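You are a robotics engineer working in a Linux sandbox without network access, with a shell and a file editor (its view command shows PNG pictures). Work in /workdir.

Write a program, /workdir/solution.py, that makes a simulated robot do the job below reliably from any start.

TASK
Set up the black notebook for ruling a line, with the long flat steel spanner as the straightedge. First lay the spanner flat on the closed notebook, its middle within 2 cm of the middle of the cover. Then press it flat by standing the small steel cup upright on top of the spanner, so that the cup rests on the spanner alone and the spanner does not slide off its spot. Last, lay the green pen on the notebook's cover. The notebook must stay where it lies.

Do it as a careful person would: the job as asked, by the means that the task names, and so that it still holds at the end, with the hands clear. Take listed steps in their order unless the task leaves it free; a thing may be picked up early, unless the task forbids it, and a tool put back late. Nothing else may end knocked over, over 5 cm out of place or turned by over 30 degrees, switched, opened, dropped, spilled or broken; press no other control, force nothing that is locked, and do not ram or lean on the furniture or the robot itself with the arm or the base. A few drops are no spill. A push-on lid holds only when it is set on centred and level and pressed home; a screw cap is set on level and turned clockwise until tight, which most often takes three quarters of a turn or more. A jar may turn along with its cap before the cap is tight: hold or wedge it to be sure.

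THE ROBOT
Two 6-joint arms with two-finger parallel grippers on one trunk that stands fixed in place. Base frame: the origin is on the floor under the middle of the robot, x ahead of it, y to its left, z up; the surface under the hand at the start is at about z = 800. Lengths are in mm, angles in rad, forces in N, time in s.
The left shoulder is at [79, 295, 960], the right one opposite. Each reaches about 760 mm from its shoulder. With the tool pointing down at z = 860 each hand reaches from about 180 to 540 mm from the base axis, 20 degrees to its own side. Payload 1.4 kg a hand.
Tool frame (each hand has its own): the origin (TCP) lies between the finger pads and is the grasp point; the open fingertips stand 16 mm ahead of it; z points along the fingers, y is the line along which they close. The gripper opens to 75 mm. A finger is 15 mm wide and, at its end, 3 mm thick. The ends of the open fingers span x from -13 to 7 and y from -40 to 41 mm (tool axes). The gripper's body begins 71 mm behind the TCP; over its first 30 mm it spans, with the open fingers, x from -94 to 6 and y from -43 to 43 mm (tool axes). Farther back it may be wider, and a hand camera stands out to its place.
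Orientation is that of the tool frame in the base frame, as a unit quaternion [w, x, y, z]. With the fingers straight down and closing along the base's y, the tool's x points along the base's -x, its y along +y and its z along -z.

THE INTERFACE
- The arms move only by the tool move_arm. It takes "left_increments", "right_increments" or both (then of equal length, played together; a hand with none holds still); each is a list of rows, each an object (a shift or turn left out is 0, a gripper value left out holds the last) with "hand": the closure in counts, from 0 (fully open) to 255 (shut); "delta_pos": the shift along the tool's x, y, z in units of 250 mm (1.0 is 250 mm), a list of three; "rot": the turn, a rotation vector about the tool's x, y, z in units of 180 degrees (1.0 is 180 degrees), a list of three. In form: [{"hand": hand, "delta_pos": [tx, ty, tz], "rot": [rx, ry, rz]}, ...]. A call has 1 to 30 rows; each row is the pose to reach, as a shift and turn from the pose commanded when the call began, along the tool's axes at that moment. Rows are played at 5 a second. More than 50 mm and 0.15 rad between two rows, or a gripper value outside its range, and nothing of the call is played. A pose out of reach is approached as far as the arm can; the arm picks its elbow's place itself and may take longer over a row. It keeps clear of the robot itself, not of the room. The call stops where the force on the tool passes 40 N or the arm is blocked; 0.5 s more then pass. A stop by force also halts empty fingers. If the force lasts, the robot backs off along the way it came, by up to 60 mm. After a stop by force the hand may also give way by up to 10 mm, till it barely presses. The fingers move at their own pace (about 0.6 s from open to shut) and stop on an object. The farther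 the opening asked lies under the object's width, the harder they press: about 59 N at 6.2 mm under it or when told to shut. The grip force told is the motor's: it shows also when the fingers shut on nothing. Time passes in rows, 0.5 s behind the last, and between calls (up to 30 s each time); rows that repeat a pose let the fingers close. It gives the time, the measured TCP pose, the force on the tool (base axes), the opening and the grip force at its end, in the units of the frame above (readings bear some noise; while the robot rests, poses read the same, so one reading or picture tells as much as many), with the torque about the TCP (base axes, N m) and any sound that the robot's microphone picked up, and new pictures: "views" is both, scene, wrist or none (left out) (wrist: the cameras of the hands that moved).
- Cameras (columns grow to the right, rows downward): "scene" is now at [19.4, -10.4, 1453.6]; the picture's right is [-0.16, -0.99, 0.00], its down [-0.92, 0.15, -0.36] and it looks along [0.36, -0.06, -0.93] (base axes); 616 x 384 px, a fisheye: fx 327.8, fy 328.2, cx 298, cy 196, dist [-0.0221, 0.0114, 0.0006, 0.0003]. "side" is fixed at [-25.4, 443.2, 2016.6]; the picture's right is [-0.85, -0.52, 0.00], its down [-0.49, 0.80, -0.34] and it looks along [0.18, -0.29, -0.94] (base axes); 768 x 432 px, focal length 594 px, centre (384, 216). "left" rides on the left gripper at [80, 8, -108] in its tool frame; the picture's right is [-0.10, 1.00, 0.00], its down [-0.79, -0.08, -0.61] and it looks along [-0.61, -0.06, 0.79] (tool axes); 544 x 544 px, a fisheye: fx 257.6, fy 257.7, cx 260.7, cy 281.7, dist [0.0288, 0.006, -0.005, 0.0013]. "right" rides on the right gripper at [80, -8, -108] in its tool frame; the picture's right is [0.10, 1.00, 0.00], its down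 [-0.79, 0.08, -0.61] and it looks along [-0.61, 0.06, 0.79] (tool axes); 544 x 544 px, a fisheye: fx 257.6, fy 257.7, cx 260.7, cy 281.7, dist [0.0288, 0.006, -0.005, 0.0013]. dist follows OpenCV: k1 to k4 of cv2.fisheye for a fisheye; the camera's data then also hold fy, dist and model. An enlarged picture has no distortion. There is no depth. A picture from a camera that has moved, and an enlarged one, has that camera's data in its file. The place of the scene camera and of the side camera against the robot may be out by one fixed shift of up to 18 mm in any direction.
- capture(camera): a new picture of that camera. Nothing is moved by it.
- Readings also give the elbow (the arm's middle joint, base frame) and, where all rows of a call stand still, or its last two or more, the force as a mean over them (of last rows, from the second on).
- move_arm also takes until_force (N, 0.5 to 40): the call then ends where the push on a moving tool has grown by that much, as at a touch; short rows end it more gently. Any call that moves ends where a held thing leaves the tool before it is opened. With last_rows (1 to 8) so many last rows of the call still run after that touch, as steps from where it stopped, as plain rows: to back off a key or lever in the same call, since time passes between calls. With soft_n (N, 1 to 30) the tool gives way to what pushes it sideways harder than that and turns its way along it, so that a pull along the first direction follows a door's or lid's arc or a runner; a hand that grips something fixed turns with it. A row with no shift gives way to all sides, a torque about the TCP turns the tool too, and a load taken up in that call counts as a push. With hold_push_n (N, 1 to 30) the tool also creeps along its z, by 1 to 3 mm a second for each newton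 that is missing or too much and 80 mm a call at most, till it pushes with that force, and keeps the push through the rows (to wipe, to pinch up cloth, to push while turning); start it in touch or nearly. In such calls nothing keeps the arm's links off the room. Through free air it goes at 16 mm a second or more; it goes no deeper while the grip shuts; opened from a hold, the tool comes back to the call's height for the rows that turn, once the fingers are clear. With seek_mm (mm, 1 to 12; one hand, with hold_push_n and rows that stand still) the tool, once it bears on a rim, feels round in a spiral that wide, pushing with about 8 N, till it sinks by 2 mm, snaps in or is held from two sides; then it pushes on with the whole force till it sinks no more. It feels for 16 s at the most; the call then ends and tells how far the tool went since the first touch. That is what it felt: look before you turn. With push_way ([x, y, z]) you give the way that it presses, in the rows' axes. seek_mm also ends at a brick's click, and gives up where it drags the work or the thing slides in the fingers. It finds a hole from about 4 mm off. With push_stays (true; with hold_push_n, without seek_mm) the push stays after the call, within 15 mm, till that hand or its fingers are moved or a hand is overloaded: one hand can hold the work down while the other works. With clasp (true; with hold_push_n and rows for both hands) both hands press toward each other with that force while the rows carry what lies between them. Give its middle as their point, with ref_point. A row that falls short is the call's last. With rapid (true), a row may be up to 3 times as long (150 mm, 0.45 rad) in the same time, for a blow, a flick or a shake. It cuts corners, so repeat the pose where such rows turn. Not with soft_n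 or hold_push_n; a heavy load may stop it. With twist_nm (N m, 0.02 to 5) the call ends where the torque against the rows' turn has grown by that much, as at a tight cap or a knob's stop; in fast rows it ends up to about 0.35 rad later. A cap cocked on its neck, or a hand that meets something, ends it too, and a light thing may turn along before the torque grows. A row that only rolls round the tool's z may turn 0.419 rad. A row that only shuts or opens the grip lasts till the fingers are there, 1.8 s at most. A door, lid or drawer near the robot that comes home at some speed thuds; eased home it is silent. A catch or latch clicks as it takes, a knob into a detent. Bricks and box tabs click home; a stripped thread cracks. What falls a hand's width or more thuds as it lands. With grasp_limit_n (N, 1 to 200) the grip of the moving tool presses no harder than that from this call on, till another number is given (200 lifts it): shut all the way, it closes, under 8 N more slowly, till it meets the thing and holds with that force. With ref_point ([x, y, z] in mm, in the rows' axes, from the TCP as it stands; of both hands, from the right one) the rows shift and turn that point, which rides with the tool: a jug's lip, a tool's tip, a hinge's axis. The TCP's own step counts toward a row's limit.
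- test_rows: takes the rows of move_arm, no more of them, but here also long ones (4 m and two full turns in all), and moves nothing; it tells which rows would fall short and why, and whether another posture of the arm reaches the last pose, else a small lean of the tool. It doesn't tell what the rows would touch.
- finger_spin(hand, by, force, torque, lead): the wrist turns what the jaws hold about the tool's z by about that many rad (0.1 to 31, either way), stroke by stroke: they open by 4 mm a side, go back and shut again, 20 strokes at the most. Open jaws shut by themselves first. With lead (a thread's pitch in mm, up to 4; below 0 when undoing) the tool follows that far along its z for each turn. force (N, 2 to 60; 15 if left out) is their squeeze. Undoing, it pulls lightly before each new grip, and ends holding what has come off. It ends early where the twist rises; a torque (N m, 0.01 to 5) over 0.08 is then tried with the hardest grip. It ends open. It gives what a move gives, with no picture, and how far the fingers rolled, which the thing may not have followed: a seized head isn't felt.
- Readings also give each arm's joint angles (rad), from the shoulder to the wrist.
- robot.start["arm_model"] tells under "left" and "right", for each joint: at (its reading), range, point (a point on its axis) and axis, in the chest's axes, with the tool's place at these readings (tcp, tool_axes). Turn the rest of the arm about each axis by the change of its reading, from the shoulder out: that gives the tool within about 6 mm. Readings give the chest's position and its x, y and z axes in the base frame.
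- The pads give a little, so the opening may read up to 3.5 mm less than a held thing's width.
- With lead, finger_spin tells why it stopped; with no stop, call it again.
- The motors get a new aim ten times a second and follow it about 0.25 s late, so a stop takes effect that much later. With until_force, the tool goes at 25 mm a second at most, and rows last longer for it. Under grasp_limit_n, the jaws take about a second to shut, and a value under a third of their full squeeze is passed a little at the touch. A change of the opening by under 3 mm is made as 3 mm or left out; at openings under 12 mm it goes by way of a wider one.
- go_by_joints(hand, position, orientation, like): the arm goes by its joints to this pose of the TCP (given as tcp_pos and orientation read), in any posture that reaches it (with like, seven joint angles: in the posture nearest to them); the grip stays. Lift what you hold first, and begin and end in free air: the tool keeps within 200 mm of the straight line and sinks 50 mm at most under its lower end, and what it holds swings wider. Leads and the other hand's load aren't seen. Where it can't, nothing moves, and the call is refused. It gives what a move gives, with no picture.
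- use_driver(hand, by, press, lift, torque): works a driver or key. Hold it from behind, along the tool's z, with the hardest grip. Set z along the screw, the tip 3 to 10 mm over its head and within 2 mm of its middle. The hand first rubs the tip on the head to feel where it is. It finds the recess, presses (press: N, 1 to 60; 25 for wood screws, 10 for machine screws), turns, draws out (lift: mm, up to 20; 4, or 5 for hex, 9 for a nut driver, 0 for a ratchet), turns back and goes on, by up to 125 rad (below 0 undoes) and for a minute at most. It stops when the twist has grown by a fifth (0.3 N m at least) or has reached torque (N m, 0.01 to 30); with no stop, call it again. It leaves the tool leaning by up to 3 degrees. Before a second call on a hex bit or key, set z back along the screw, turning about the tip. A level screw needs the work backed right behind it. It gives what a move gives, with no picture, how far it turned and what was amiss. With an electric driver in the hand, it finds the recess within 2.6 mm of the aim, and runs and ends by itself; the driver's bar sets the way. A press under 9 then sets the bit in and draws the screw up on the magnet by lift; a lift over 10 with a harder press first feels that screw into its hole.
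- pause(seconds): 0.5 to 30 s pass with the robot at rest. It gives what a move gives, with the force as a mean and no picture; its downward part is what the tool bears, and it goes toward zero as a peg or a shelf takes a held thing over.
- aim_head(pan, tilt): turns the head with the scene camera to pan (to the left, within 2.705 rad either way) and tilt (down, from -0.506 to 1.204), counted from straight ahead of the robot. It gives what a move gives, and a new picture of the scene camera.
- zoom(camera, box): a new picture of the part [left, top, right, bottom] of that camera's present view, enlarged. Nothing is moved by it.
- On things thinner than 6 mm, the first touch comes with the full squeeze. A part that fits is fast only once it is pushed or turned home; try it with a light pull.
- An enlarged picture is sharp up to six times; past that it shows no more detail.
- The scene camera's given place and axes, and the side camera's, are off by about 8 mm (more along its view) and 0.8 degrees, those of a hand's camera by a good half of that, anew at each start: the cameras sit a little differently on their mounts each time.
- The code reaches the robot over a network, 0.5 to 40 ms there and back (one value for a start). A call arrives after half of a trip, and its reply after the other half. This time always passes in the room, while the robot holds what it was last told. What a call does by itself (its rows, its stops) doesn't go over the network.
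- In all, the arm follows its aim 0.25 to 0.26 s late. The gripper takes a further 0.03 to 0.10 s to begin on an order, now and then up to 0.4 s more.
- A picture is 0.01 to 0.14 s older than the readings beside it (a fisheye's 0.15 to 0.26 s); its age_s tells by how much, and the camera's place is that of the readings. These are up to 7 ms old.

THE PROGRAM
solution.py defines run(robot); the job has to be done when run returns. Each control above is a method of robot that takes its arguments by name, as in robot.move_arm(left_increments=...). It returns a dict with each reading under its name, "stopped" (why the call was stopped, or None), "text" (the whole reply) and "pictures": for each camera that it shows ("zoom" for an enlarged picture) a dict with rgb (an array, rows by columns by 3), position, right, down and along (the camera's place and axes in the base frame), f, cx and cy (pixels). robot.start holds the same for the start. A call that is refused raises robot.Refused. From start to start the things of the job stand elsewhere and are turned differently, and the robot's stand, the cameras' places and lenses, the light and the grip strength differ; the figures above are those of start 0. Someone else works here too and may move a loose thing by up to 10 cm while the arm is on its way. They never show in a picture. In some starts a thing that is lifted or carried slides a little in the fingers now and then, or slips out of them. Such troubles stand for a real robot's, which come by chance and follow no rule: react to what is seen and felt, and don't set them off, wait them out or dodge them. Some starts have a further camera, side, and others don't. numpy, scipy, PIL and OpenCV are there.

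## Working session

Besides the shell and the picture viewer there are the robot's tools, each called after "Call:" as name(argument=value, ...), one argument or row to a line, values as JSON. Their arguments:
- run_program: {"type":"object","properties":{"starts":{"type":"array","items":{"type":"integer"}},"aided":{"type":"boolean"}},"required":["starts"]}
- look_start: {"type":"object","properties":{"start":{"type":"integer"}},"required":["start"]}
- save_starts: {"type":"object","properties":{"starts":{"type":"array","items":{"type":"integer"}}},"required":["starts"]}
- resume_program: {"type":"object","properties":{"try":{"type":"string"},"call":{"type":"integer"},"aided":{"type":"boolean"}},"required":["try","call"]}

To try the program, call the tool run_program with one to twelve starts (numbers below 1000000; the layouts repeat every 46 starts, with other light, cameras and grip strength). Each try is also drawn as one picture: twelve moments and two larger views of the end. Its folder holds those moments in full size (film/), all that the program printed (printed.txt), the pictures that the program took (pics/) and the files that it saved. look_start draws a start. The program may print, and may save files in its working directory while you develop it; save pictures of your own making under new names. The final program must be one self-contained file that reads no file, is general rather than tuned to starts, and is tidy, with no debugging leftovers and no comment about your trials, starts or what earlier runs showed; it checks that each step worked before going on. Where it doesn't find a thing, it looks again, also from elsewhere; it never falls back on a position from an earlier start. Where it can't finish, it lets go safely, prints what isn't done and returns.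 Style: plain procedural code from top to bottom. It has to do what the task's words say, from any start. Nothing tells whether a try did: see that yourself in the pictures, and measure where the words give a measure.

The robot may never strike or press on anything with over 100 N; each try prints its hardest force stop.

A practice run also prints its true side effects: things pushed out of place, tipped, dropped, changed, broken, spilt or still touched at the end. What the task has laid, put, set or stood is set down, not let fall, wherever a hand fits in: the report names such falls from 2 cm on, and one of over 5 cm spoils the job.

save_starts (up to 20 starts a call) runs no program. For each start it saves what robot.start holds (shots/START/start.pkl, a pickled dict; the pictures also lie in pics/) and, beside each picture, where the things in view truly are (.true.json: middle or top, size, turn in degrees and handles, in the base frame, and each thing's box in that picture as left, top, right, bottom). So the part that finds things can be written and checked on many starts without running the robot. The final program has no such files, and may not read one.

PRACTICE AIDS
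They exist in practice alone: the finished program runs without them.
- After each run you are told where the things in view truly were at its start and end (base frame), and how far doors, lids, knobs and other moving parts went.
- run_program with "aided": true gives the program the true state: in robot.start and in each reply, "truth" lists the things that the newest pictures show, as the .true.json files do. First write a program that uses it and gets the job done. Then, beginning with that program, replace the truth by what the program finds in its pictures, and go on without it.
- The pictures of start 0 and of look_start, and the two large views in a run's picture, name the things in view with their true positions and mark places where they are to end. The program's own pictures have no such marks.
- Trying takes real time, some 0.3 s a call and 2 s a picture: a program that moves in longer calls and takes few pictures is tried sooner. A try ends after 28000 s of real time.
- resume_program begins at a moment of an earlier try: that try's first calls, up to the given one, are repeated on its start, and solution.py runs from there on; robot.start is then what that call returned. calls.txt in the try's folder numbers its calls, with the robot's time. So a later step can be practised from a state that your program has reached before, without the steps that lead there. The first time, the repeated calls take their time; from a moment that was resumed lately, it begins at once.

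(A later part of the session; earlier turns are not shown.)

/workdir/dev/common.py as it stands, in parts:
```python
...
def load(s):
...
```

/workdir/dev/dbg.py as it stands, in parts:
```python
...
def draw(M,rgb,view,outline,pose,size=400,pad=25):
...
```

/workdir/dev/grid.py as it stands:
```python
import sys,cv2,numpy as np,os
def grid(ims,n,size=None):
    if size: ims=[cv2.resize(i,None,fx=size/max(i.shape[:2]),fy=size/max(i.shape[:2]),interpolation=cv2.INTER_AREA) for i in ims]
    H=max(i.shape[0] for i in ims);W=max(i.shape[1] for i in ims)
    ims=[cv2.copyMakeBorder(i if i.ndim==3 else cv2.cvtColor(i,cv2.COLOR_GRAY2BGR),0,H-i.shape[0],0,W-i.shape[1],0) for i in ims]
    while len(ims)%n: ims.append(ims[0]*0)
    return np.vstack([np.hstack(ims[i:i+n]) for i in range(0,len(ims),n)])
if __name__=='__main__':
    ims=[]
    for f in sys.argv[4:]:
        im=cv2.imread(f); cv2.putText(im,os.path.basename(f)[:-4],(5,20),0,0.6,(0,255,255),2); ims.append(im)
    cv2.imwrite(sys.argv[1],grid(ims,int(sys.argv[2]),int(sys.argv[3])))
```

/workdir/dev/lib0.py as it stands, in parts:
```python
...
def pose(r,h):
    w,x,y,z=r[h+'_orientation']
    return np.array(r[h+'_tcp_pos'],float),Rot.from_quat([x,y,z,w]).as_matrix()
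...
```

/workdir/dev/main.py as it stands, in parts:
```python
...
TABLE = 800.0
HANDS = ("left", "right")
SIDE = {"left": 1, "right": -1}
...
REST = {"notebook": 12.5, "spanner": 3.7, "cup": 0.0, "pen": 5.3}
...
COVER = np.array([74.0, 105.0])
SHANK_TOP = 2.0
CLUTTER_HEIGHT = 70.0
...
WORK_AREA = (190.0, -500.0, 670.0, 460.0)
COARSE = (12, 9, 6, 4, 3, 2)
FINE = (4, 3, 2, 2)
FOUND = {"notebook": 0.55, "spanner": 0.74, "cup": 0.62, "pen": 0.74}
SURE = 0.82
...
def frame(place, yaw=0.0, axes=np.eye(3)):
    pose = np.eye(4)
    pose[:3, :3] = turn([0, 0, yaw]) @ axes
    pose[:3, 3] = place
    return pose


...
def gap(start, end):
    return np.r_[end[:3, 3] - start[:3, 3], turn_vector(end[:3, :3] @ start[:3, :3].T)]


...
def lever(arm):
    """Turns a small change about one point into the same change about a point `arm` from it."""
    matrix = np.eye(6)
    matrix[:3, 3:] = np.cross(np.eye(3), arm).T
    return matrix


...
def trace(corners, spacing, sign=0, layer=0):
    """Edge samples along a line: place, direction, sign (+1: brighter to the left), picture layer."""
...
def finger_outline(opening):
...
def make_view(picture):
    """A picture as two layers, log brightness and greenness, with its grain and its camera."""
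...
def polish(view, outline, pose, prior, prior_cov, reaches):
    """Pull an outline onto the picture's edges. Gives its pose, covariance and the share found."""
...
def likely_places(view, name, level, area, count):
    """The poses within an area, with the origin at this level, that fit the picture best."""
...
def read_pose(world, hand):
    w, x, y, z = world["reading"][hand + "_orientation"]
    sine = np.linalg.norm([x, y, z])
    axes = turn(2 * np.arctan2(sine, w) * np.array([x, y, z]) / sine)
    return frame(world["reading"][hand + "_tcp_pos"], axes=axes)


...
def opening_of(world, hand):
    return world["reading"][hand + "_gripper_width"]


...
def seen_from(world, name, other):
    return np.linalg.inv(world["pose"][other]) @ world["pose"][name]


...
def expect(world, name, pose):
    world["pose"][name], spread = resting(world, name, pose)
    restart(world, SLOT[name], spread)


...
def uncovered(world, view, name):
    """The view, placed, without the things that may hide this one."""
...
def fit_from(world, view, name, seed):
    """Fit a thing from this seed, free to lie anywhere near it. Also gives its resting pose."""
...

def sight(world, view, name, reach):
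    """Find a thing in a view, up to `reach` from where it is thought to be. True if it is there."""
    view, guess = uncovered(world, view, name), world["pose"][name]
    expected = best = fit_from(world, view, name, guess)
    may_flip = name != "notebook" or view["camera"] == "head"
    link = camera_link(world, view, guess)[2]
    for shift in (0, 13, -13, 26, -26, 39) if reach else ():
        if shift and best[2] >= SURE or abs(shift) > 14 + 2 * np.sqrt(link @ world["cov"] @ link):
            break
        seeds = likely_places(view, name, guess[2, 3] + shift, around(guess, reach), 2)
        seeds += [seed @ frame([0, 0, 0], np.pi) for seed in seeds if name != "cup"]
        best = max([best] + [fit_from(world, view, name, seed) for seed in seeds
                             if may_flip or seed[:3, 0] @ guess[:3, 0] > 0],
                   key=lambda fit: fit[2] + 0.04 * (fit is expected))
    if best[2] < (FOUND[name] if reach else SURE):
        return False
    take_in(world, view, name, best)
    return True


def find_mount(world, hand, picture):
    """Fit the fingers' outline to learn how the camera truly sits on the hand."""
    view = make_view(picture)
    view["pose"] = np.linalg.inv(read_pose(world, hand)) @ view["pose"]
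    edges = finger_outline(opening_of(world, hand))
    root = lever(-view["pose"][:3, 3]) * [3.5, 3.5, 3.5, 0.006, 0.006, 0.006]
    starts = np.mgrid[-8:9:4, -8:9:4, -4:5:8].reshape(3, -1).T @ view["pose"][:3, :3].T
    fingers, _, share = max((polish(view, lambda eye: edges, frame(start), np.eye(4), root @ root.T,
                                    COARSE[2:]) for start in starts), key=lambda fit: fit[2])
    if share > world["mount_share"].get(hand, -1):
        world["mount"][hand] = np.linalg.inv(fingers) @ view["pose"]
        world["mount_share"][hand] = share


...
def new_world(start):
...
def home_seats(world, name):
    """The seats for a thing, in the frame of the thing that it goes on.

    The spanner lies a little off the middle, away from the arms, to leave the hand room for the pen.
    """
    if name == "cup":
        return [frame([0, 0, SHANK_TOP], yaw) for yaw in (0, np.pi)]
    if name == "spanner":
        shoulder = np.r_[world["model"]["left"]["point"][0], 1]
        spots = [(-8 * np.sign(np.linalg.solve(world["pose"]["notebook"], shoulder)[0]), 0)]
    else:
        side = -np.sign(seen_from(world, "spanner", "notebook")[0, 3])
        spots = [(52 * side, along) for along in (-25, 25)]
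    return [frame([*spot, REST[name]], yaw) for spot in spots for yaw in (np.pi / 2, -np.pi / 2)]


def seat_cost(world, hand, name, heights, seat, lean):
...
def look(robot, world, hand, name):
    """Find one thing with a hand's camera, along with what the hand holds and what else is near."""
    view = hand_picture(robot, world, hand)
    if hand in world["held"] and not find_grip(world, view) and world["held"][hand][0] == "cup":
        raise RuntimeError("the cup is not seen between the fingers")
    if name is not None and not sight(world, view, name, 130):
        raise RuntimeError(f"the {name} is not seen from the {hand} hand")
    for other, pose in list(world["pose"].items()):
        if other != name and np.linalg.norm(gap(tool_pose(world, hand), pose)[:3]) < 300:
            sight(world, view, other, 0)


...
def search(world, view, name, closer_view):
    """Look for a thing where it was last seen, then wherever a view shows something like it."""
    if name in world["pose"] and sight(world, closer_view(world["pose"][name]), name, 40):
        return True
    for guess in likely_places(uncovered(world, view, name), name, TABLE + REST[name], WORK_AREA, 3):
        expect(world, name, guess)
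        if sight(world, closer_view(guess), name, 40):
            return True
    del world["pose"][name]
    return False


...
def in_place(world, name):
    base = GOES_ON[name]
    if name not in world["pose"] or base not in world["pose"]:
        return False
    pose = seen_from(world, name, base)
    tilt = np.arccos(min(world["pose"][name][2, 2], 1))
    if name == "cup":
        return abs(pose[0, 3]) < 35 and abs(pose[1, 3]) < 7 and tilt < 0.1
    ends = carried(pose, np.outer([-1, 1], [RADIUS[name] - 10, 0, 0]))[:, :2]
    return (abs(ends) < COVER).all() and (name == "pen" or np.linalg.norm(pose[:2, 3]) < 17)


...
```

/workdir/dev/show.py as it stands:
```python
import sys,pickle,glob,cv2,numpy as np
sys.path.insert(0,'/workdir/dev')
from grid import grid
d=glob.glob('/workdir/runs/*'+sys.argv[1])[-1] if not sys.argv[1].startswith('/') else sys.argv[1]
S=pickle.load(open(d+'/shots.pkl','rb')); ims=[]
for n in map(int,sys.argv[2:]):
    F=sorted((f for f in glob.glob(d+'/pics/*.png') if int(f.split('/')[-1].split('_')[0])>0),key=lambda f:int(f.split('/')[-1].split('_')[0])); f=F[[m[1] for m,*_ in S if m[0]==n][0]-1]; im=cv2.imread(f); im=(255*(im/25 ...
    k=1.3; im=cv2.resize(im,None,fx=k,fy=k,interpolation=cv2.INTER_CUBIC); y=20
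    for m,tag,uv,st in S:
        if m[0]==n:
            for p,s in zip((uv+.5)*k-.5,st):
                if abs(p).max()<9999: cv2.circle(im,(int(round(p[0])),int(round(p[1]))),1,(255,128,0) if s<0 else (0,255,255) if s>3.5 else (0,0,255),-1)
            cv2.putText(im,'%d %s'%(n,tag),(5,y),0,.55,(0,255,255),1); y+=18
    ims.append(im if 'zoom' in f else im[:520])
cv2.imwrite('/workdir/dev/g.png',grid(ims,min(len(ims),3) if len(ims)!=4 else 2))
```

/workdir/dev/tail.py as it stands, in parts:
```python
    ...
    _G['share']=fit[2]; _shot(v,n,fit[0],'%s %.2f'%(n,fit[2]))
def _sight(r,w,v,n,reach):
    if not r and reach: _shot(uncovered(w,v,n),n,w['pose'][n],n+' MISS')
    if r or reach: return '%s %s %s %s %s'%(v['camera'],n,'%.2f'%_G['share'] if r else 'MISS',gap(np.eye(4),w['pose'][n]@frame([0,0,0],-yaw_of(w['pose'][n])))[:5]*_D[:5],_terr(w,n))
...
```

View /workdir/runs/009_start28/film.png

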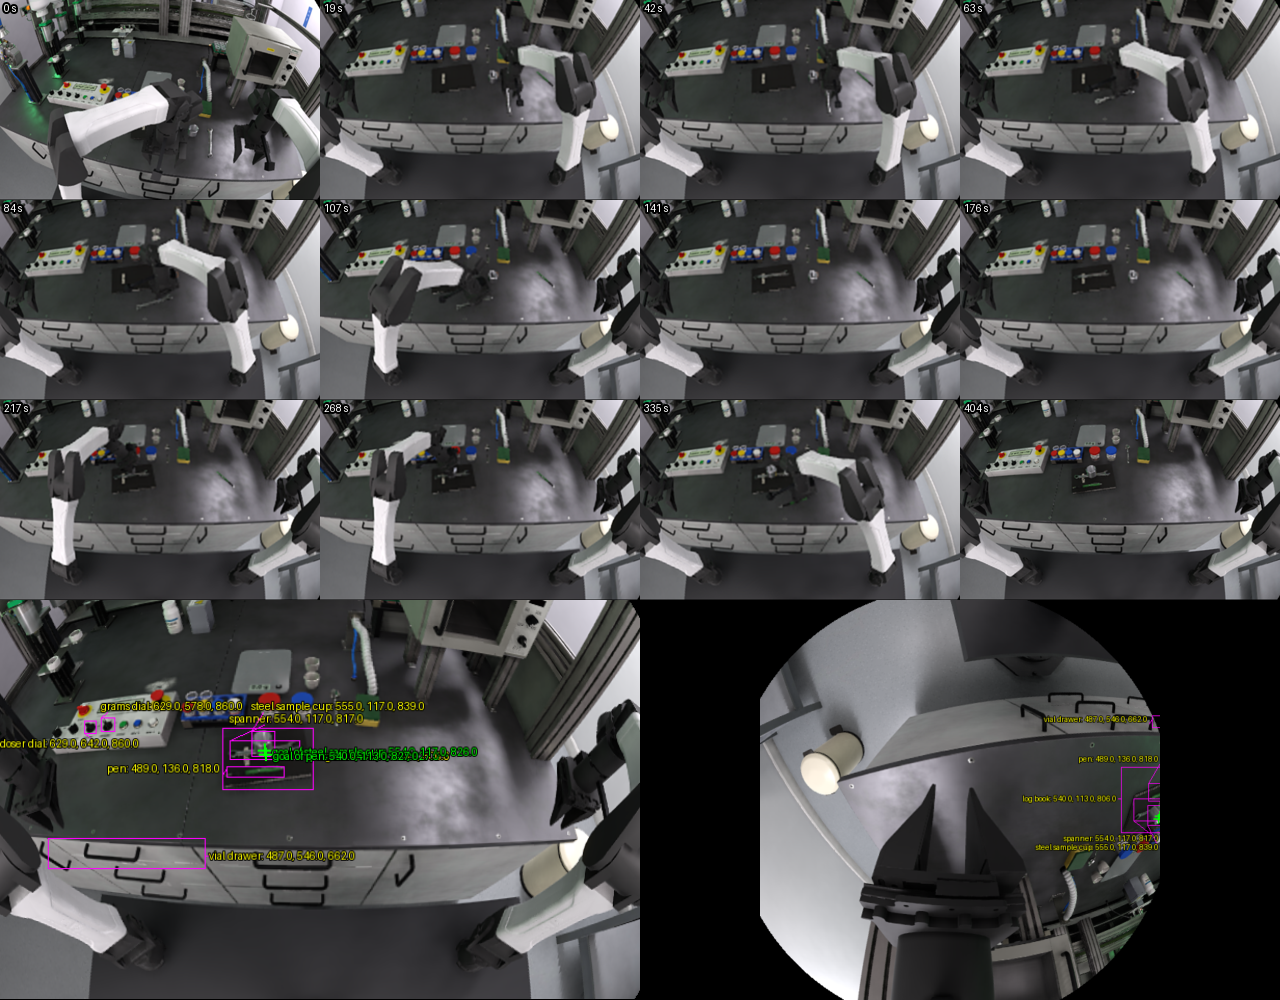

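```bash
cd /workdir/dev; cat > tr.sh <<'E'
#!/bin/bash
# tr.sh RUN from to [pattern-to-drop]
awk -v a=$2 -v b=$3 '{match($0,/#[0-9]+/); n=substr($0,RSTART+1,RLENGTH-1)+0; if(n>=a&&n<=b) print}' /workdir/runs/$1/trace.txt | grep -v "${4:-shift_tool\| go ->}" | sed 's/^ *//; s/  */ /g; s/\[ /[/g; s/\.0\([],]\)/\1/g' | cut -c1-170
E
chmod +x tr.sh; ./tr.sh 009_start1 105 150 'shift_tool\|go ->\|left [snp]'; echo; ./tr.sh 009_start28 160 178 'go ->\|left [snp]'; python show.py 009_start1 118 125 130
```

```text
#115 lower -> False floor 0 miss[1.3 -0.9 -2.8 -0.2 -0.4 -0.1] F[3.1 -3.8 0.3] t=108.2
#116 find_mount -> left 0.63 [80. 3.4 -102.7]
#116 sight -> left cup 0.76 [440.9 -68.5 800.3 -0.2 -0.2] err[-0.1 -0.4 0.3] truth[441, -68, 820] yaw 23.0 tilt 0
#117 set_fingers -> 0: 44.4 35.4N
#125 find_grip -> False 0.47 pos[7.5 -0. 29.4] up[-19.6 0. -53.9] w 44.4 err[4.5 0. 1.5] truth[439, -69, 843] tilt 0
#125 RAISE the cup is not seen between the fingers
#125 get_clear left
#125 set_down None
#130 find_grip -> False 0.48 pos[7.5 -0. 29.4] up[-19.6 0. -53.9] w 44.4 err[2.2 -0.9 0.4] truth[436, -66, 851] tilt 1
#130 RAISE the cup is not seen between the fingers
#148 lower -> True floor 0 miss[-4.2 3.5 123.6 0.8 0.9 -0.1] F[-8.3 8. -1.2] t=136.2
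#148 release left
#149 set_fingers -> 51: 51.4 0.0N
#150 set_fingers -> 75: 74.5 0.0N

#160 sight -> left cup 0.83 [530.9 -87.8 800.7 -0. -0.1] err[-8.1 -5.8 0.7] truth[539, -82, 820] yaw -61.0 tilt 0
#161 shift_tool -> . [-0.4 -0.9 -3. ] at [526.3 -82.8 870.5] F[-4.4 3.4 0.8]
#162 shift_tool -> . [-0.8 -0.3 -3. ] at [525.1 -83.6 866.7] F[3.3 -2.4 1.2]
#163 shift_tool -> . [0. 0.2 -3. ] at [525. -83.4 864.8] F[3.3 -1.2 1.1]
#164 shift_tool -> . [0.1 0. -3. ] at [523. -81.8 853.8] F[4.5 -3.4 0. ]
#165 shift_tool -> . [1.5 -1. -3. ] at [525.4 -84.5 854.6] F[3.2 -1.4 0.6]
#166 shift_tool -> . [-0.2 0.9 -3. ] at [525.3 -83.7 853.8] F[2. -1.9 -0.2]
#167 shift_tool -> . [-0.1 0.2 -3. ] at [525.2 -83.6 853.4] F[-2.6 2.6 0.6]
#168 shift_tool -> . [-0.1 0.2 -3. ] at [525.7 -84.1 853.7] F[-0.6 0. 0.1]
#169 shift_tool -> . [-0.4 0.5 -3. ] at [526.3 -83.8 851.2] F[-9.8 6.6 -0.1]
#170 shift_tool -> . [-0.9 0.3 -3. ] at [526.7 -84.9 851. ] F[1.9 -1.9 1.4]
#171 shift_tool -> . [-1.1 1.1 -3. ] at [525.7 -83.5 847.2] F[-1.6 0.2 1.5]
#172 shift_tool -> . [-0.4 0.1 -3. ] at [525.7 -82.6 844.3] F[5.8 -4.3 1.1]
#173 shift_tool -> . [-0.4 -0.5 -3. ] at [524.9 -82.8 841. ] F[-1.5 1.5 2.3]
#174 shift_tool -> . [0. -0. -3.] at [525.5 -83.4 840.3] F[0.5 -0.1 1.1]
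#175 shift_tool -> . [-0. 0. -3.] at [525.3 -83.3 835.8] F[-3.2 3.9 0.9]
#175 lower -> False floor 0 miss[0.2 -0. 1.4 0.3 0.1 0.2] F[-3.2 3.9 0.9] t=164.2
#176 sight -> left cup 0.73 [661.5 24.3 800.3 -0.1 0. ] err[122.6 106.3 0.3] truth[539, -82, 820] yaw -61.0 tilt 0
#176 RAISE the cup is not between the fingers
#176 get_clear left
#177 set_fingers -> 75: 74.6 0.2N
#178 shift_tool -> . [0. 0. 6.] at [519.6 -77.4 816.1] F[-0.1 1.2 0.4]Traceback (most recent call last):
  File "/workdir/dev/show.py", line 7, in <module>
    F=sorted((f for f in glob.glob(d+'/pics/*.png') if int(f.split('/')[-1].split('_')[0])>0),key=lambda f:int(f.split('/')[-1].split('_')[0])); f=F[[m[1] for m,*_ in S if m[0]==n][0]-1]; im=cv2.imread(f); im=(255*(im/255.)**.7).astype(np.uint8)
                                                                                                                                                     ~~~~~~~~~~~~~~~~~~~~~~~~~~~~~~~^^^
IndexError: list index out of range
```

```bash
cd /workdir/dev; python show.py 009_start1 116 125 130; cp g.png g1.png;  python show.py 009_start28 160 176; python -c "
import cv2,numpy as np
a=cv2.imread('g1.png');b=cv2.imread('g.png'); print(a.shape,b.shape)
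w=a.shape[1]//3
cv2.imwrite('g.png',np.vstack([a[:,:2*w],b[:,:2*w]]))"
```

```text
(520, 2121, 3) (520, 1414, 3)
```

View /workdir/dev/g.png

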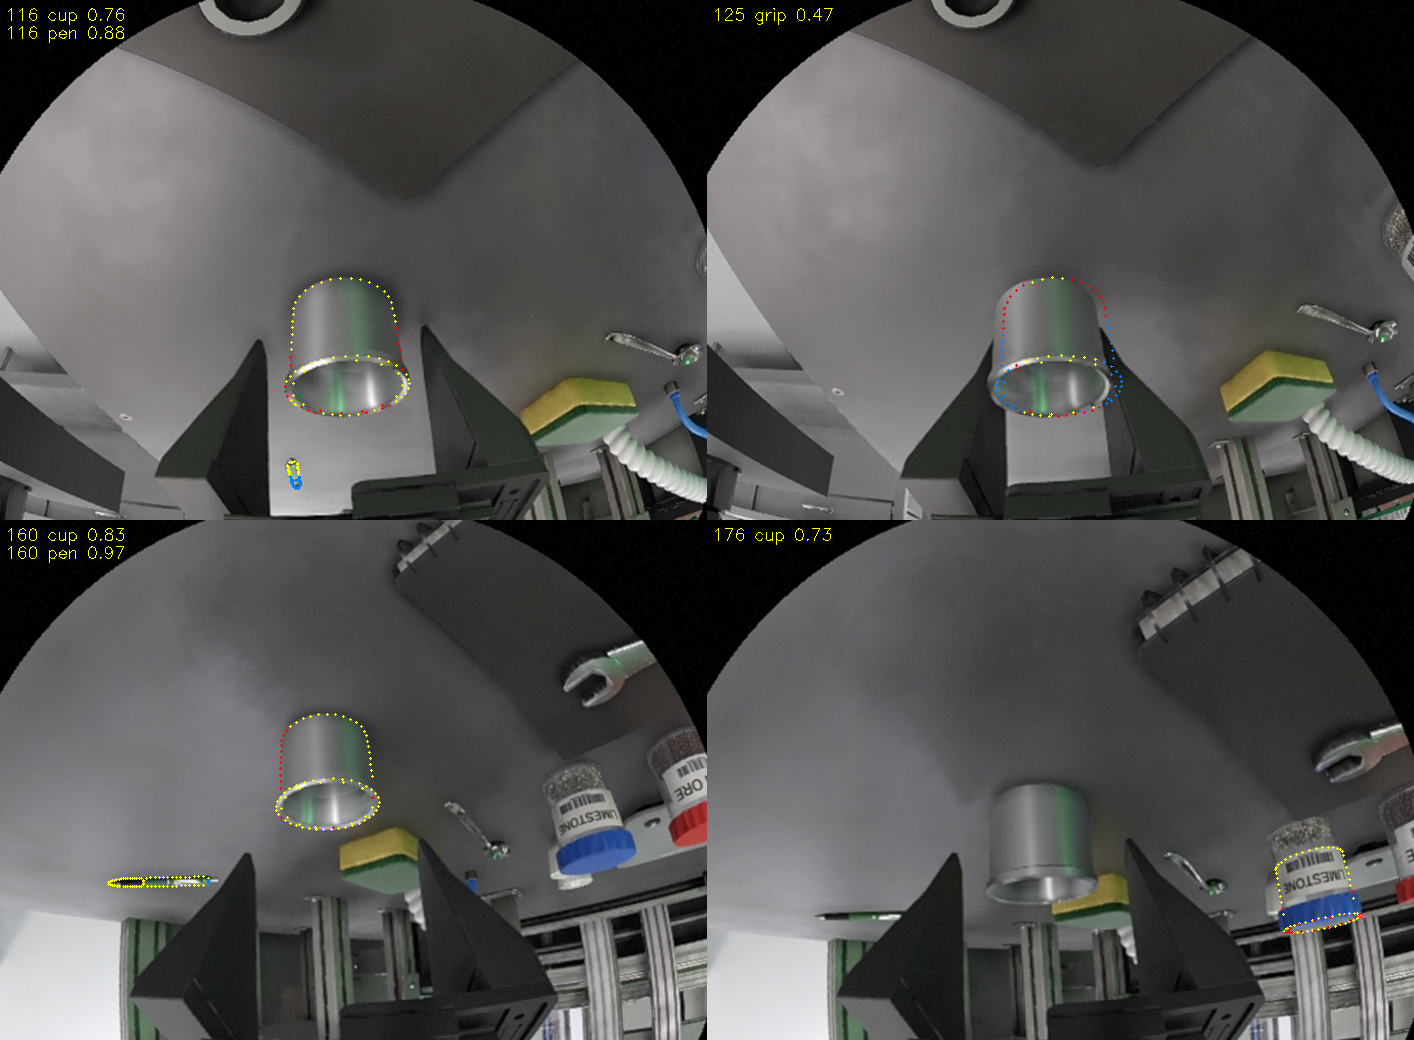

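```bash
cd /workdir/dev; grep -h find_mount ../runs/009_*/trace.txt | awk '{$1=$1};1' | uniq -f1 | head -30; cat dbg.py | head -30; cat > t5.py <<'E'
import pickle,sys,time
import main as M
from main import *
from dbg import *
np.set_printoptions(suppress=True,linewidth=200,precision=1)
ims=[];sh=[]
for s in range(60):
    st=pickle.load(open('../shots/%d/start.pkl'%s,'rb')); w=new_world(st)
    for h in HANDS:
        sh.append(w['mount_share'][h])
        if w['mount_share'][h]<.75:
            print(s,h,round(w['mount_share'][h],2),w['mount'][h][:3,3])
            v=dict(make_view(st['pictures'][h]),pose=w['mount'][h]); e=finger_outline(75)
            im=draw(M,st['pictures'][h]['rgb'],v,lambda eye:e,np.eye(4)); k=im.shape[0]/544; ims.append(im[int(215*k):int(420*k),int(70*k):int(470*k)])
print(np.percentile(sh,[5,10,25,50])*100)
cv2.imwrite('g.png',grid(ims[:12],3))
E
python t5.py
```

```text
#0 find_mount -> left 0.77 [ 76.1 11.4 -105.8]
#0 find_mount -> right 0.97 [ 77.3 -4.3 -102.2]
#11 find_mount -> left 0.95 [ 76.4 11.6 -106.3]
#0 find_mount -> left 0.52 [ 79.2 3.2 -102. ]
#0 find_mount -> right 0.96 [ 80.9 -11.6 -108.3]
#98 find_mount -> left 0.63 [ 80. 3.4 -102.7]
#0 find_mount -> left 0.94 [ 75.7 9.2 -103.1]
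#0 find_mount -> right 0.98 [ 77. -3.6 -109.6]
#0 find_mount -> left 0.94 [ 79.7 10.1 -109.8]
#0 find_mount -> right 0.97 [ 82.7 -7.5 -111.4]
import numpy as np, cv2
from grid import grid
NM={'notebook':'log book','spanner':'spanner','cup':'steel sample cup','pen':'pen'}
def draw(M,rgb,view,outline,pose,size=400,pad=25):
    e=M.posed_outline(view,outline,pose); uv=M.project(view,e[:,:3])
    _,way,st,seen=M.nearest_edges(view,e,2); ok=(abs(way)<1.6)&(st>2.5)
    c=(uv.min(0)+uv.max(0))/2; h=(uv.max(0)-uv.min(0)).max()/2+pad; k=size/2/h
    A=np.array([[k,0,size/2-k*c[0]],[0,k,size/2-k*c[1]]])
    im=cv2.warpAffine((255*(rgb[:,:,::-1]/255.)**.75).astype(np.uint8),A,(size,size),flags=cv2.INTER_CUBIC)
    for p,o,s in zip((uv-c)*k+size/2,ok,seen):
        if abs(p).max()<9999: cv2.circle(im,(int(round(p[0])),int(round(p[1]))),1,(255,128,0) if not s else (0,255,255) if o else (0,0,255),-1)
    return im
1 left 0.52 [  79.2    3.2 -102. ]
19 left 0.7 [  81.8    8.1 -111.6]
[79.3 81.  85.5 89.8]
```

View /workdir/dev/g.png

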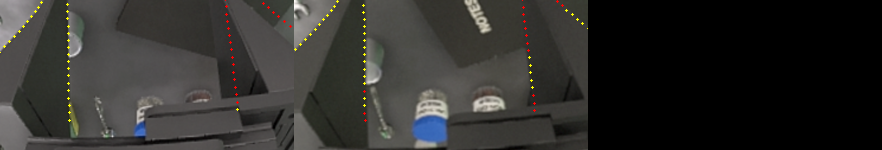

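```bash
cd /workdir/dev; cat > t6.py <<'E'
import pickle,sys,glob,json
import main as M
from main import *
from dbg import *
np.set_printoptions(suppress=True,linewidth=200,precision=1)
st=pickle.load(open('../shots/1/start.pkl','rb')); w=new_world(st)
d='../runs/009_start1'; S=pickle.load(open(d+'/shots.pkl','rb'))
F=sorted((f for f in glob.glob(d+'/pics/*.png') if int(f.split('/')[-1].split('_')[0])>0),key=lambda f:int(f.split('/')[-1].split('_')[0]))
f=F[[m[1] for m,*_ in S if m[0]==116][0]-1]; print(f, open(f[:-3]+'json').read()[:600])
ims=[]
for rgb in (st['pictures']['left']['rgb'],cv2.imread(f)[:,:,::-1]):
    v=dict(make_view(dict(st['pictures']['left'],rgb=rgb)),pose=w['mount']['left']); e=finger_outline(75)
    ims.append(draw(M,(255*(rgb/255.)**.7).astype(np.uint8),v,lambda eye:e,np.eye(4),800,30)[180:620])
cv2.imwrite('g.png',np.vstack(ims))
print(np.linalg.inv(read_pose(w,'left'))@make_view(st['pictures']['left'])['pose'])
E
python t6.py
```

```text
../runs/009_start1/pics/135_left.png {"position": [414.7, 20.3, 894.3], "right": [0.984, 0.166, 0.0653], "down": [0.0295, -0.5124, 0.8583], "along": [0.1759, -0.8425, -0.5091], "f": 257.6, "cx": 260.7, "cy": 281.7, "fy": 257.7, "dist": [0.0288, 0.006, -0.005, 0.0013], "model": "fisheye", "age_s": 0.198}
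[[  -0.1   -0.8   -0.6   76.6]
 [   1.    -0.1   -0.1    8.8]
 [  -0.    -0.6    0.8 -101.2]
 [   0.     0.     0.     1. ]]
```

View /workdir/dev/g.png

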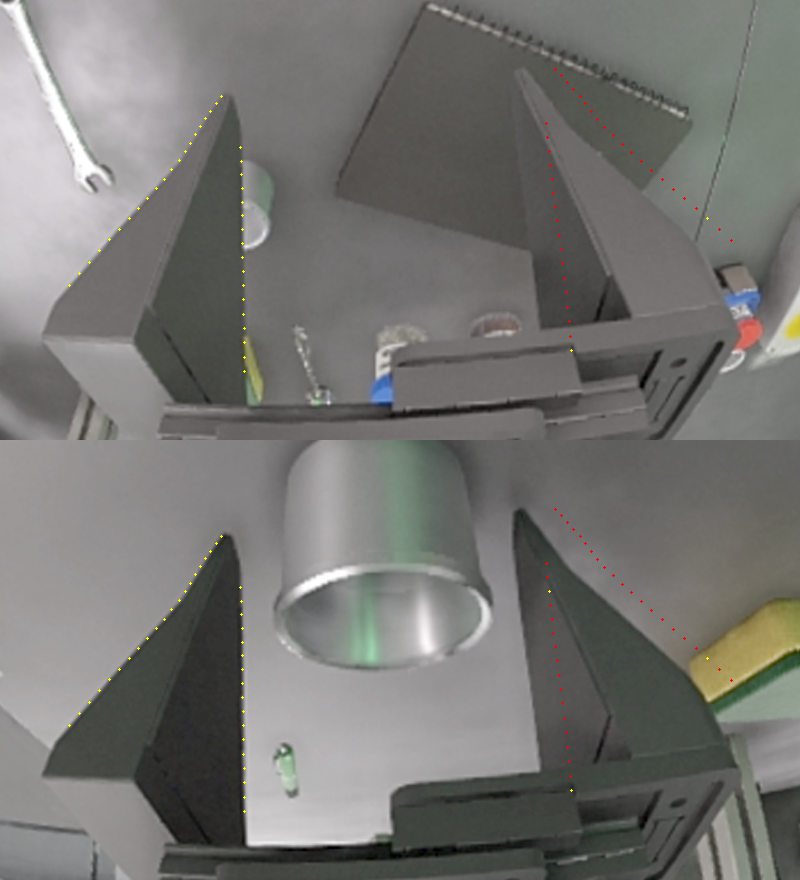

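```bash
cd /workdir/dev; python - <<'E'
s=open('main.py').read()
def rep(a,b):
    global s
    assert s.count(a)==1,(s.count(a),a)
    s=s.replace(a,b)
rep('''* [3.5, 3.5, 3.5, 0.006, 0.006, 0.006]
    starts = np.mgrid[-8:9:4, -8:9:4, -4:5:8]''','''* [4, 4, 4, 0.006, 0.006, 0.006]
    starts = np.mgrid[-8:9:4, -8:9:4, -12:13:6]''')
open('main.py','w').write(s)
E
cat >> t5.py <<'E'
D=[];G=[]
for s in range(60):
    st=pickle.load(open('../shots/%d/start.pkl'%s,'rb')); w=new_world(st)
    for h in HANDS:
        g=np.linalg.inv(read_pose(w,h))@make_view(st['pictures'][h])['pose']
        D.append(gap(np.eye(4),np.linalg.inv(g)@w['mount'][h])*[1,1,1,57,57,57]); G.append(np.r_[g[:3,3],w['mount'][h][:3,3]]*[1,SIDE[h],1,1,SIDE[h],1])
D=np.array(D); print(D.mean(0),D.std(0),abs(D).max(0),np.mean(G,0),np.std(G,0)); print(D[2])
E
time python t5.py
```

```text
1 left 0.54 [  83.4    6.4 -104.9]
19 left 0.7 [  82.3    8.1 -113.2]
[79.5 81.5 86.  90. ]
[ 1.1  0.5 -0.5  0.   0.   0. ] [3.  2.7 4.4 0.  0.1 0.1] [10.   7.7 11.9  0.1  0.2  0.2] [  80.     7.7 -107.1   79.9    7.5 -107.8] [1.  0.9 0.6 3.5 3.1 3.5]
[-3.1 -2.8 -7.   0.1 -0.1 -0. ]
real	1m6.781s
user	1m6.797s
sys	0m0.112s
```

```bash
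cd /workdir/dev; cat > t7.py <<'E'
import pickle
from main import *
np.set_printoptions(suppress=True,linewidth=200,precision=1)
for s in range(60):
    st=pickle.load(open('../shots/%d/start.pkl'%s,'rb')); w={'reading':st}
    for h in HANDS:
        p=st['pictures'][h]
        g=np.linalg.inv(read_pose(w,h))@make_view(p)['pose']
        if s<3 or abs(g[:3,3]-[80,7.7*SIDE[h],-107.1]).max()>2 or abs(opening_of(w,h)-75)>.5: print(s,h,g[:3,3],p['f'],p['cx'],p['cy'],p['rgb'].shape,opening_of(w,h),st[h+'_tcp_pos'],st[h+'_orientation'])
E
python t7.py | cut -c1-170 | head -20
```

```text
0 left [  81.6    7.6 -106.9] 257.6 260.7 281.7 (544, 544, 3) 75.0 [329.1, 220.9, 996.5] [0.003, -0.001, 1.0, 0.004]
0 right [  80.    -7.4 -107.5] 257.6 260.7 281.7 (544, 544, 3) 75.0 [256.7, -91.1, 996.7] [0.0, -0.001, 1.0, 0.003]
1 left [  76.6    8.8 -101.2] 257.6 260.7 281.7 (544, 544, 3) 74.9 [271.7, 34.7, 997.6] [0.004, 0.001, 1.0, -0.002]
1 right [  79.1   -7.4 -107.3] 257.6 260.7 281.7 (544, 544, 3) 74.9 [281.4, -275.5, 995.8] [0.0, -0.001, 1.0, 0.003]
2 left [  78.4    7.4 -107.5] 257.6 260.7 281.7 (544, 544, 3) 75.0 [271.5, 31.7, 997.1] [0.004, 0.003, 1.0, 0.0]
2 right [  80.    -8.5 -107.5] 257.6 260.7 281.7 (544, 544, 3) 75.0 [317.4, -233.2, 996.4] [0.0, 0.0, 1.0, 0.004]
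22 left [  79.3   10.1 -107.2] 257.6 260.7 281.7 (544, 544, 3) 74.9 [253.8, 96.5, 1028.2] [-0.001, 0.002, 1.0, -0.005]
23 left [  79.2    9.8 -106.9] 257.6 260.7 281.7 (544, 544, 3) 75.0 [305.6, 136.4, 997.0] [0.002, 0.0, 1.0, 0.001]
33 left [  77.7    7.1 -107.1] 257.6 260.7 281.7 (544, 544, 3) 75.1 [261.6, 74.6, 996.8] [-0.001, 0.003, 1.0, -0.004]
34 left [  77.8    8.7 -107.1] 257.6 260.7 281.7 (544, 544, 3) 74.9 [267.9, 49.5, 997.6] [0.001, 0.002, 1.0, -0.006]
47 left [  79.9    5.3 -107. ] 257.6 260.7 281.7 (544, 544, 3) 75.0 [268.8, 51.9, 997.3] [0.004, 0.002, 1.0, -0.001]
57 left [  82.1    7.8 -107. ] 257.6 260.7 281.7 (544, 544, 3) 74.9 [288.8, 170.1, 996.6] [0.004, 0.001, 1.0, 0.0]
```

```bash
cd /workdir/dev; cat >> t6.py <<'E'
p=dict(st['pictures']['left'],rgb=cv2.imread(f)[:,:,::-1].copy())
view=make_view(p); view["pose"] = np.linalg.inv(read_pose(w, 'left')) @ view["pose"]
edges=finger_outline(75)
for sig in (4,10):
  root = lever(-view["pose"][:3, 3]) * [sig,sig,sig, 0.006, 0.006, 0.006]
  starts = np.mgrid[-12:13:4, -12:13:4, -24:25:6].reshape(3, -1).T @ view["pose"][:3, :3].T
  R=sorted((polish(view, lambda eye: edges, frame(start), np.eye(4), root @ root.T,COARSE[2:]) for start in starts), key=lambda fit: -fit[2])
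  for r in R[:2]: print(r[2],(np.linalg.inv(r[0])@view['pose'])[:3,3],view['pose'][:3,:3].T@r[0][:3,3])
E
python t6.py | tail -4; python - <<'E'
import pickle
st=pickle.load(open('/workdir/shots/1/start.pkl','rb'))
print(st['text'][:1500])
E
```

```text
0.9210526315789473 [  86.     7.  -111.2] [ 2.8  1.2 13.6]
0.9078947368421053 [  86.     7.  -111.2] [ 2.9  1.2 13.6]
1.0 [  87.4    7.1 -115.2] [ 2.7 -0.2 17.6]
1.0 [  87.5    7.1 -115.4] [ 2.7 -0.3 17.8]
time: 0.0
left_tcp_pos: [271.7, 34.7, 997.6]
left_orientation: [0.004, 0.001, 1.0, -0.002]
left_wrist_force: [0.4, 0.0, -0.2]
left_wrist_torque: [-0.02, 0.01, 0.0]
left_gripper_width: 74.9
left_finger_force: 0.1
left_joint angles: [0.806, 0.375, 0.0, 1.307, 1.452, 1.576, 0.805]
left_elbow: [140.9, 215.9, 1206.0]
right_tcp_pos: [281.4, -275.5, 995.8]
right_orientation: [0.0, -0.001, 1.0, 0.003]
right_wrist_force: [0.6, -0.6, 0.1]
right_wrist_torque: [0.02, 0.0, 0.02]
right_gripper_width: 74.9
right_finger_force: 0.0
right_joint angles: [0.087, -0.021, 0.0, 1.784, 1.379, 1.564, 0.087]
right_elbow: [74.2, -299.0, 1224.2]
chest position: [-0.0, -0.0, 960.0]
chest axes: [[1.0, 0.0, 0.0], [0.0, 1.0, 0.0], [0.0, 0.0, 1.0]]
head pan, tilt: [-0.25, 1.201]
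```

```bash
cd /workdir/dev; python - <<'E'
s=open('main.py').read()
def rep(a,b):
    global s
    assert s.count(a)==1,(s.count(a),a)
    s=s.replace(a,b)
rep('''* [4, 4, 4, 0.006, 0.006, 0.006]
    starts = np.mgrid[-8:9:4, -8:9:4, -12:13:6]''','''* [7, 7, 7, 0.006, 0.006, 0.006]
    starts = np.mgrid[-8:9:4, -8:9:4, -18:19:6]''')
rep('''def sight(world, view, name, reach):
    """Find a thing in a view, up to `reach` from where it is thought to be. True if it is there."""
    view, guess = uncovered(world, view, name), world["pose"][name]
    expected = best = fit_from(world, view, name, guess)
''','''def sight(world, view, name, reach, least):
    """Find a thing up to `reach` from where it is thought to be. True if a fit scores `least`."""
    def score(fit):
        return fit[2] + 0.04 * (fit is expected) - 0.001 * np.linalg.norm(gap(guess, fit[0])[:2])

    view, guess = uncovered(world, view, name), world["pose"][name]
    expected = best = fit_from(world, view, name, guess)
''')
rep('''        best = max([best] + [fit_from(world, view, name, seed) for seed in seeds
                             if may_flip or seed[:3, 0] @ guess[:3, 0] > 0],
                   key=lambda fit: fit[2] + 0.04 * (fit is expected))
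    if best[2] < (FOUND[name] if reach else SURE):
''','''        best = max([best] + [fit_from(world, view, name, seed) for seed in seeds
                             if may_flip or seed[:3, 0] @ guess[:3, 0] > 0], key=score)
    if score(best) < least:
''')
rep('FOUND = {"notebook": 0.55, "spanner": 0.74, "cup": 0.62, "pen": 0.74}','FOUND = {"notebook": 0.56, "spanner": 0.76, "cup": 0.66, "pen": 0.74}')
rep('not sight(world, view, name, 130):','not sight(world, view, name, 130, FOUND[name] - 0.1):')
rep('sight(world, view, other, 0)','sight(world, view, other, 0, SURE + 0.03)')
rep('''    if name in world["pose"] and sight(world, closer_view(world["pose"][name]), name, 40):
        return True
    for guess in likely_places(uncovered(world, view, name), name, TABLE + REST[name], WORK_AREA, 3):
        expect(world, name, guess)
        if sight(world, closer_view(guess), name, 40):
            return True
    del world["pose"][name]
    return False
''','''    if name in world["pose"]:
        if sight(world, closer_view(world["pose"][name]), name, 40, FOUND[name]):
            return
    guesses = likely_places(uncovered(world, view, name), name, TABLE + REST[name], WORK_AREA, 3)
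    for least in (SURE, FOUND[name]):
        for guess in guesses:
            expect(world, name, guess)
            if sight(world, closer_view(guess), name, 40, least):
                return
    del world["pose"][name]
''')
rep('''    if name == "spanner":
        shoulder = np.r_[world["model"]["left"]["point"][0], 1]
        spots = [(-8 * np.sign(np.linalg.solve(world["pose"]["notebook"], shoulder)[0]), 0)]
    else:
        side = -np.sign(seen_from(world, "spanner", "notebook")[0, 3])
        spots = [(52 * side, along) for along in (-25, 25)]
    return [frame([*spot, REST[name]], yaw) for spot in spots for yaw in (np.pi / 2, -np.pi / 2)]
''','''    if name == "spanner":
        shoulder = np.r_[world["model"]["left"]["point"][0], 1]
        spots = [(-6 * np.sign(np.linalg.solve(world["pose"]["notebook"], shoulder)[0]), 0)]
    else:
        side = np.sign(MIDDLE[0] - seen_from(world, "spanner", "notebook")[0, 3])
        spots = [(53 * side, along) for along in (-25, 25)]
    return [frame([*MIDDLE + spot, REST[name]], yaw)
            for spot in spots for yaw in (np.pi / 2, -np.pi / 2)]
''')
rep('''SHANK_TOP = 2.0''','''MIDDLE = np.array([-2.0, 0.0])
SHANK_TOP = 2.0''')
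rep('np.linalg.norm(pose[:2, 3]) < 17)','np.linalg.norm(pose[:2, 3] - MIDDLE) < 14)')
open('main.py','w').write(s)
t=open('tail.py').read()
t=t.replace("def _sight(r,w,v,n,reach):","def _sight(r,w,v,n,reach,least):")
open('tail.py','w').write(t)
t=open('t3.py').read()
t=t.replace(",n,50)",",n,40,FOUND[n])").replace("n,130)","n,130,FOUND[n]-.1)")
open('t3.py','w').write(t)
E
for r in 0 12; do grep -h 'notebook.*truth' ../runs/009_start$r/trace.txt | sed 's/^ *//; s/sight.*truth//; s/tilt.*//' | uniq -f1 | tr '\n' ' '; echo; done; ./tr.sh 009_start1 130 148 'sight' | head -30; grep -h 'lower ->' ../runs/009_*/trace.txt | grep True | sed 's/^ *//; s/  */ /g; s/\[ /[/g; s/lower -> True floor//; s/ t=.*//'
```

```text
#5 [331.0, 289.0, 806.0] yaw 126.0  #69 [329.0, 292.0, 806.0] yaw 126.0  
#5 [425.0, 211.0, 806.0] yaw -22.0  #133 [423.0, 212.0, 806.0] yaw -22.0  #344 [421.0, 212.0, 806.0] yaw -22.0  
#130 find_grip -> False 0.48 pos[7.5 -0. 29.4] up[-19.6 0. -53.9] w 44.4 err[2.2 -0.9 0.4] truth[436, -66, 851] tilt 1
#130 RAISE the cup is not seen between the fingers
#131 shift_tool -> . [0. 0. -3.] at [438.5 -64.9 861.7] F[-0.4 1.1 0.1]
#132 shift_tool -> . [-0.6 0.6 -3. ] at [438.4 -64.8 858. ] F[-2.6 2.9 -1.8]
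#133 shift_tool -> . [-0.5 0.5 -3. ] at [438.1 -65.1 855.1] F[1.8 -1.5 0.3]
#134 shift_tool -> . [-0.3 0.7 -3. ] at [437.4 -64.4 851.3] F[1.8 -1.6 -0.6]
#135 shift_tool -> . [0.2 0.2 -3. ] at [438. -64.3 849.4] F[4.8 -5.5 1. ]
#136 shift_tool -> . [-0.2 0.2 -3. ] at [437.8 -64.2 845.2] F[1.5 -1.7 0.4]
#137 shift_tool -> . [-0.1 0.1 -3. ] at [436.4 -63.6 840. ] F[2.3 -1.6 0.4]
#138 shift_tool -> . [0.9 -0.3 -3. ] at [437.8 -65.3 839.2] F[6.5 -6.3 -0.1]
#139 shift_tool -> . [-0.1 0.8 -3. ] at [436.6 -63.2 833.4] F[3.1 -3.9 -0.5]
#140 shift_tool -> . [0.8 -0.6 -3. ] at [437.3 -64. 833.5] F[0. 0.3 -0.9]
#141 shift_tool -> . [0.2 -0. -3. ] at [439.1 -65.2 831.3] F[3.9 -2.6 1.5]
#142 shift_tool -> . [-1. 0.8 -3. ] at [439.1 -64.8 830.9] F[-3.1 3.7 0.1]
#143 shift_tool -> . [-1. 0.5 -3. ] at [438.7 -65.3 830.8] F[-0.4 1.1 1.4]
#144 shift_tool -> . [-0.7 0.9 -3. ] at [438.9 -65.4 830.8] F[-2.3 3.1 2.1]
#145 shift_tool -> . [-0.9 0.9 -3. ] at [438.8 -65.7 830.8] F[1. -1. 3.4]
#146 shift_tool -> . [-0.8 1.2 -3. ] at [439.3 -65. 830.4] F[-1.8 0.7 3.4]
#147 shift_tool -> . [-1.2 0.6 -3. ] at [439. -65.2 830.1] F[-3.5 3.9 5.4]
#148 shift_tool -> . [0. 0. 17.5] at [433.5 -60.5 835.3] F[-8.3 8. -1.2]
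#148 lower -> True floor 0 miss[-4.2 3.5 123.6 0.8 0.9 -0.1] F[-8.3 8. -1.2] t=136.2
#148 release left
#28  -15 miss[0.1 0.2 -0.7 -0.1 0.1 0.1] F[-4.6 3.6 2.7]
#57  -25 miss[0.2 0.1 -2.5 -0. 0.1 0.1] F[-3.6 0.8 3.1]
#146  -25 miss[0.2 -0. 1.7 -0.1 -0.1 -0.1] F[-3.6 0.3 1.8]
#185  -15 miss[-1.6 0.1 6. -0.1 -0.1 0.1] F[-7.5 12. -1.1]
#214  -25 miss[0.4 -0.3 -4.2 -0. 0.2 -0.1] F[-1.6 -0.3 3.2]
#24  -15 miss[0.1 -0.5 2.1 -0.1 -0.2 -0. ] F[-0.7 0.3 3.7]
#52  -25 miss[-0.4 -0.6 26.5 -0.2 -0. -0. ] F[-0.1 -0.9 -2.3]
#79  -25 miss[-1.4 -0.9 -2.2 -0.4 0.2 -0. ] F[4.2 5. -1.2]
#148  0 miss[-4.2 3.5 123.6 0.8 0.9 -0.1] F[-8.3 8. -1.2]
#223  -25 miss[3.2 -1.7 -0.9 -0.2 -0.9 -0.2] F[0.2 0.1 -0.8]
#249  -25 miss[-0. -0.6 -1.2 -0.2 0.3 -0.2] F[0.1 1.4 1.7]
#283  -15 miss[1. -0.4 2.3 0.1 -0.1 -0.1] F[2.4 -0.1 3.2]
#319  -25 miss[-1.9 -1.5 -1.4 -0.6 0.4 0. ] F[-6.2 -9.4 -2.3]
#26  -15 miss[0.8 0.6 1.8 0.2 -0. -0. ] F[2.7 1.1 3. ]
#58  -25 miss[-4. -2.7 3.1 -0.8 0.9 0.2] F[-6.9 -5.8 -2.7]
#91  -15 miss[0.9 -1. -0.6 -0.3 -0.2 0.1] F[0.7 -1.1 2.4]
#121  -25 miss[-0. -0.4 0.3 -0.2 -0.1 -0. ] F[-1.1 -0.3 2.1]
#194  -25 miss[0. 1.1 0.4 0.8 -0.4 -0.1] F[-3.3 2.6 1.8]
#230  -15 miss[-0.3 -0. 2.1 0.1 0.1 0.2] F[2. -0.5 4.1]
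#262  -25 miss[1. 0.8 -0. 0.2 -0.2 -0.2] F[-6.5 -5.6 -0.3]
#298  -15 miss[-0.1 -0.3 0.4 0. -0.1 -0. ] F[-1.4 0.6 3. ]
#332  -25 miss[0.5 -0.5 -4.8 -0.3 -0.1 -0.1] F[0. 0.3 3.3]
#49  -15 miss[0.7 0.4 0.8 0. -0.2 -0.1] F[1. 1. 3.]
#80  -25 miss[1.1 1.1 0.5 0.2 -0.3 0. ] F[-0.8 -2.7 1.4]
#116  -15 miss[1.6 -1.1 1.8 -0.2 -0.2 0.2] F[1.8 -0.9 2. ]
#140  -25 miss[1.2 -0. -1.3 0. -0.4 -0. ] F[-8.3 2.9 -2.8]
#247  -25 miss[3.6 -1.1 -0.1 -0.5 -0.6 0.1] F[-2.8 0.7 -0.4]
#273  -25 miss[2.7 -2.4 -0.3 -0.9 -0.7 -0.2] F[0.5 0.3 -0.3]
#300  -25 miss[2.1 -1.7 0.5 -0.3 -0.4 -0.2] F[-6.6 1.3 -0.7]
#336  -15 miss[0.1 0.2 2.4 -0.3 -0.4 -0.1] F[-6.1 0. 1.6]
#368  -25 miss[0.4 0.1 -0.7 0. -0. 0. ] F[1.6 2.4 1.2]
#404  -15 miss[-0.3 0.1 1.1 0.1 -0. -0.1] F[-7.1 6.7 1.4]
#433  -25 miss[0.6 0.1 -2.1 -0.2 -0.2 0. ] F[1.3 -0.5 3.8]
```

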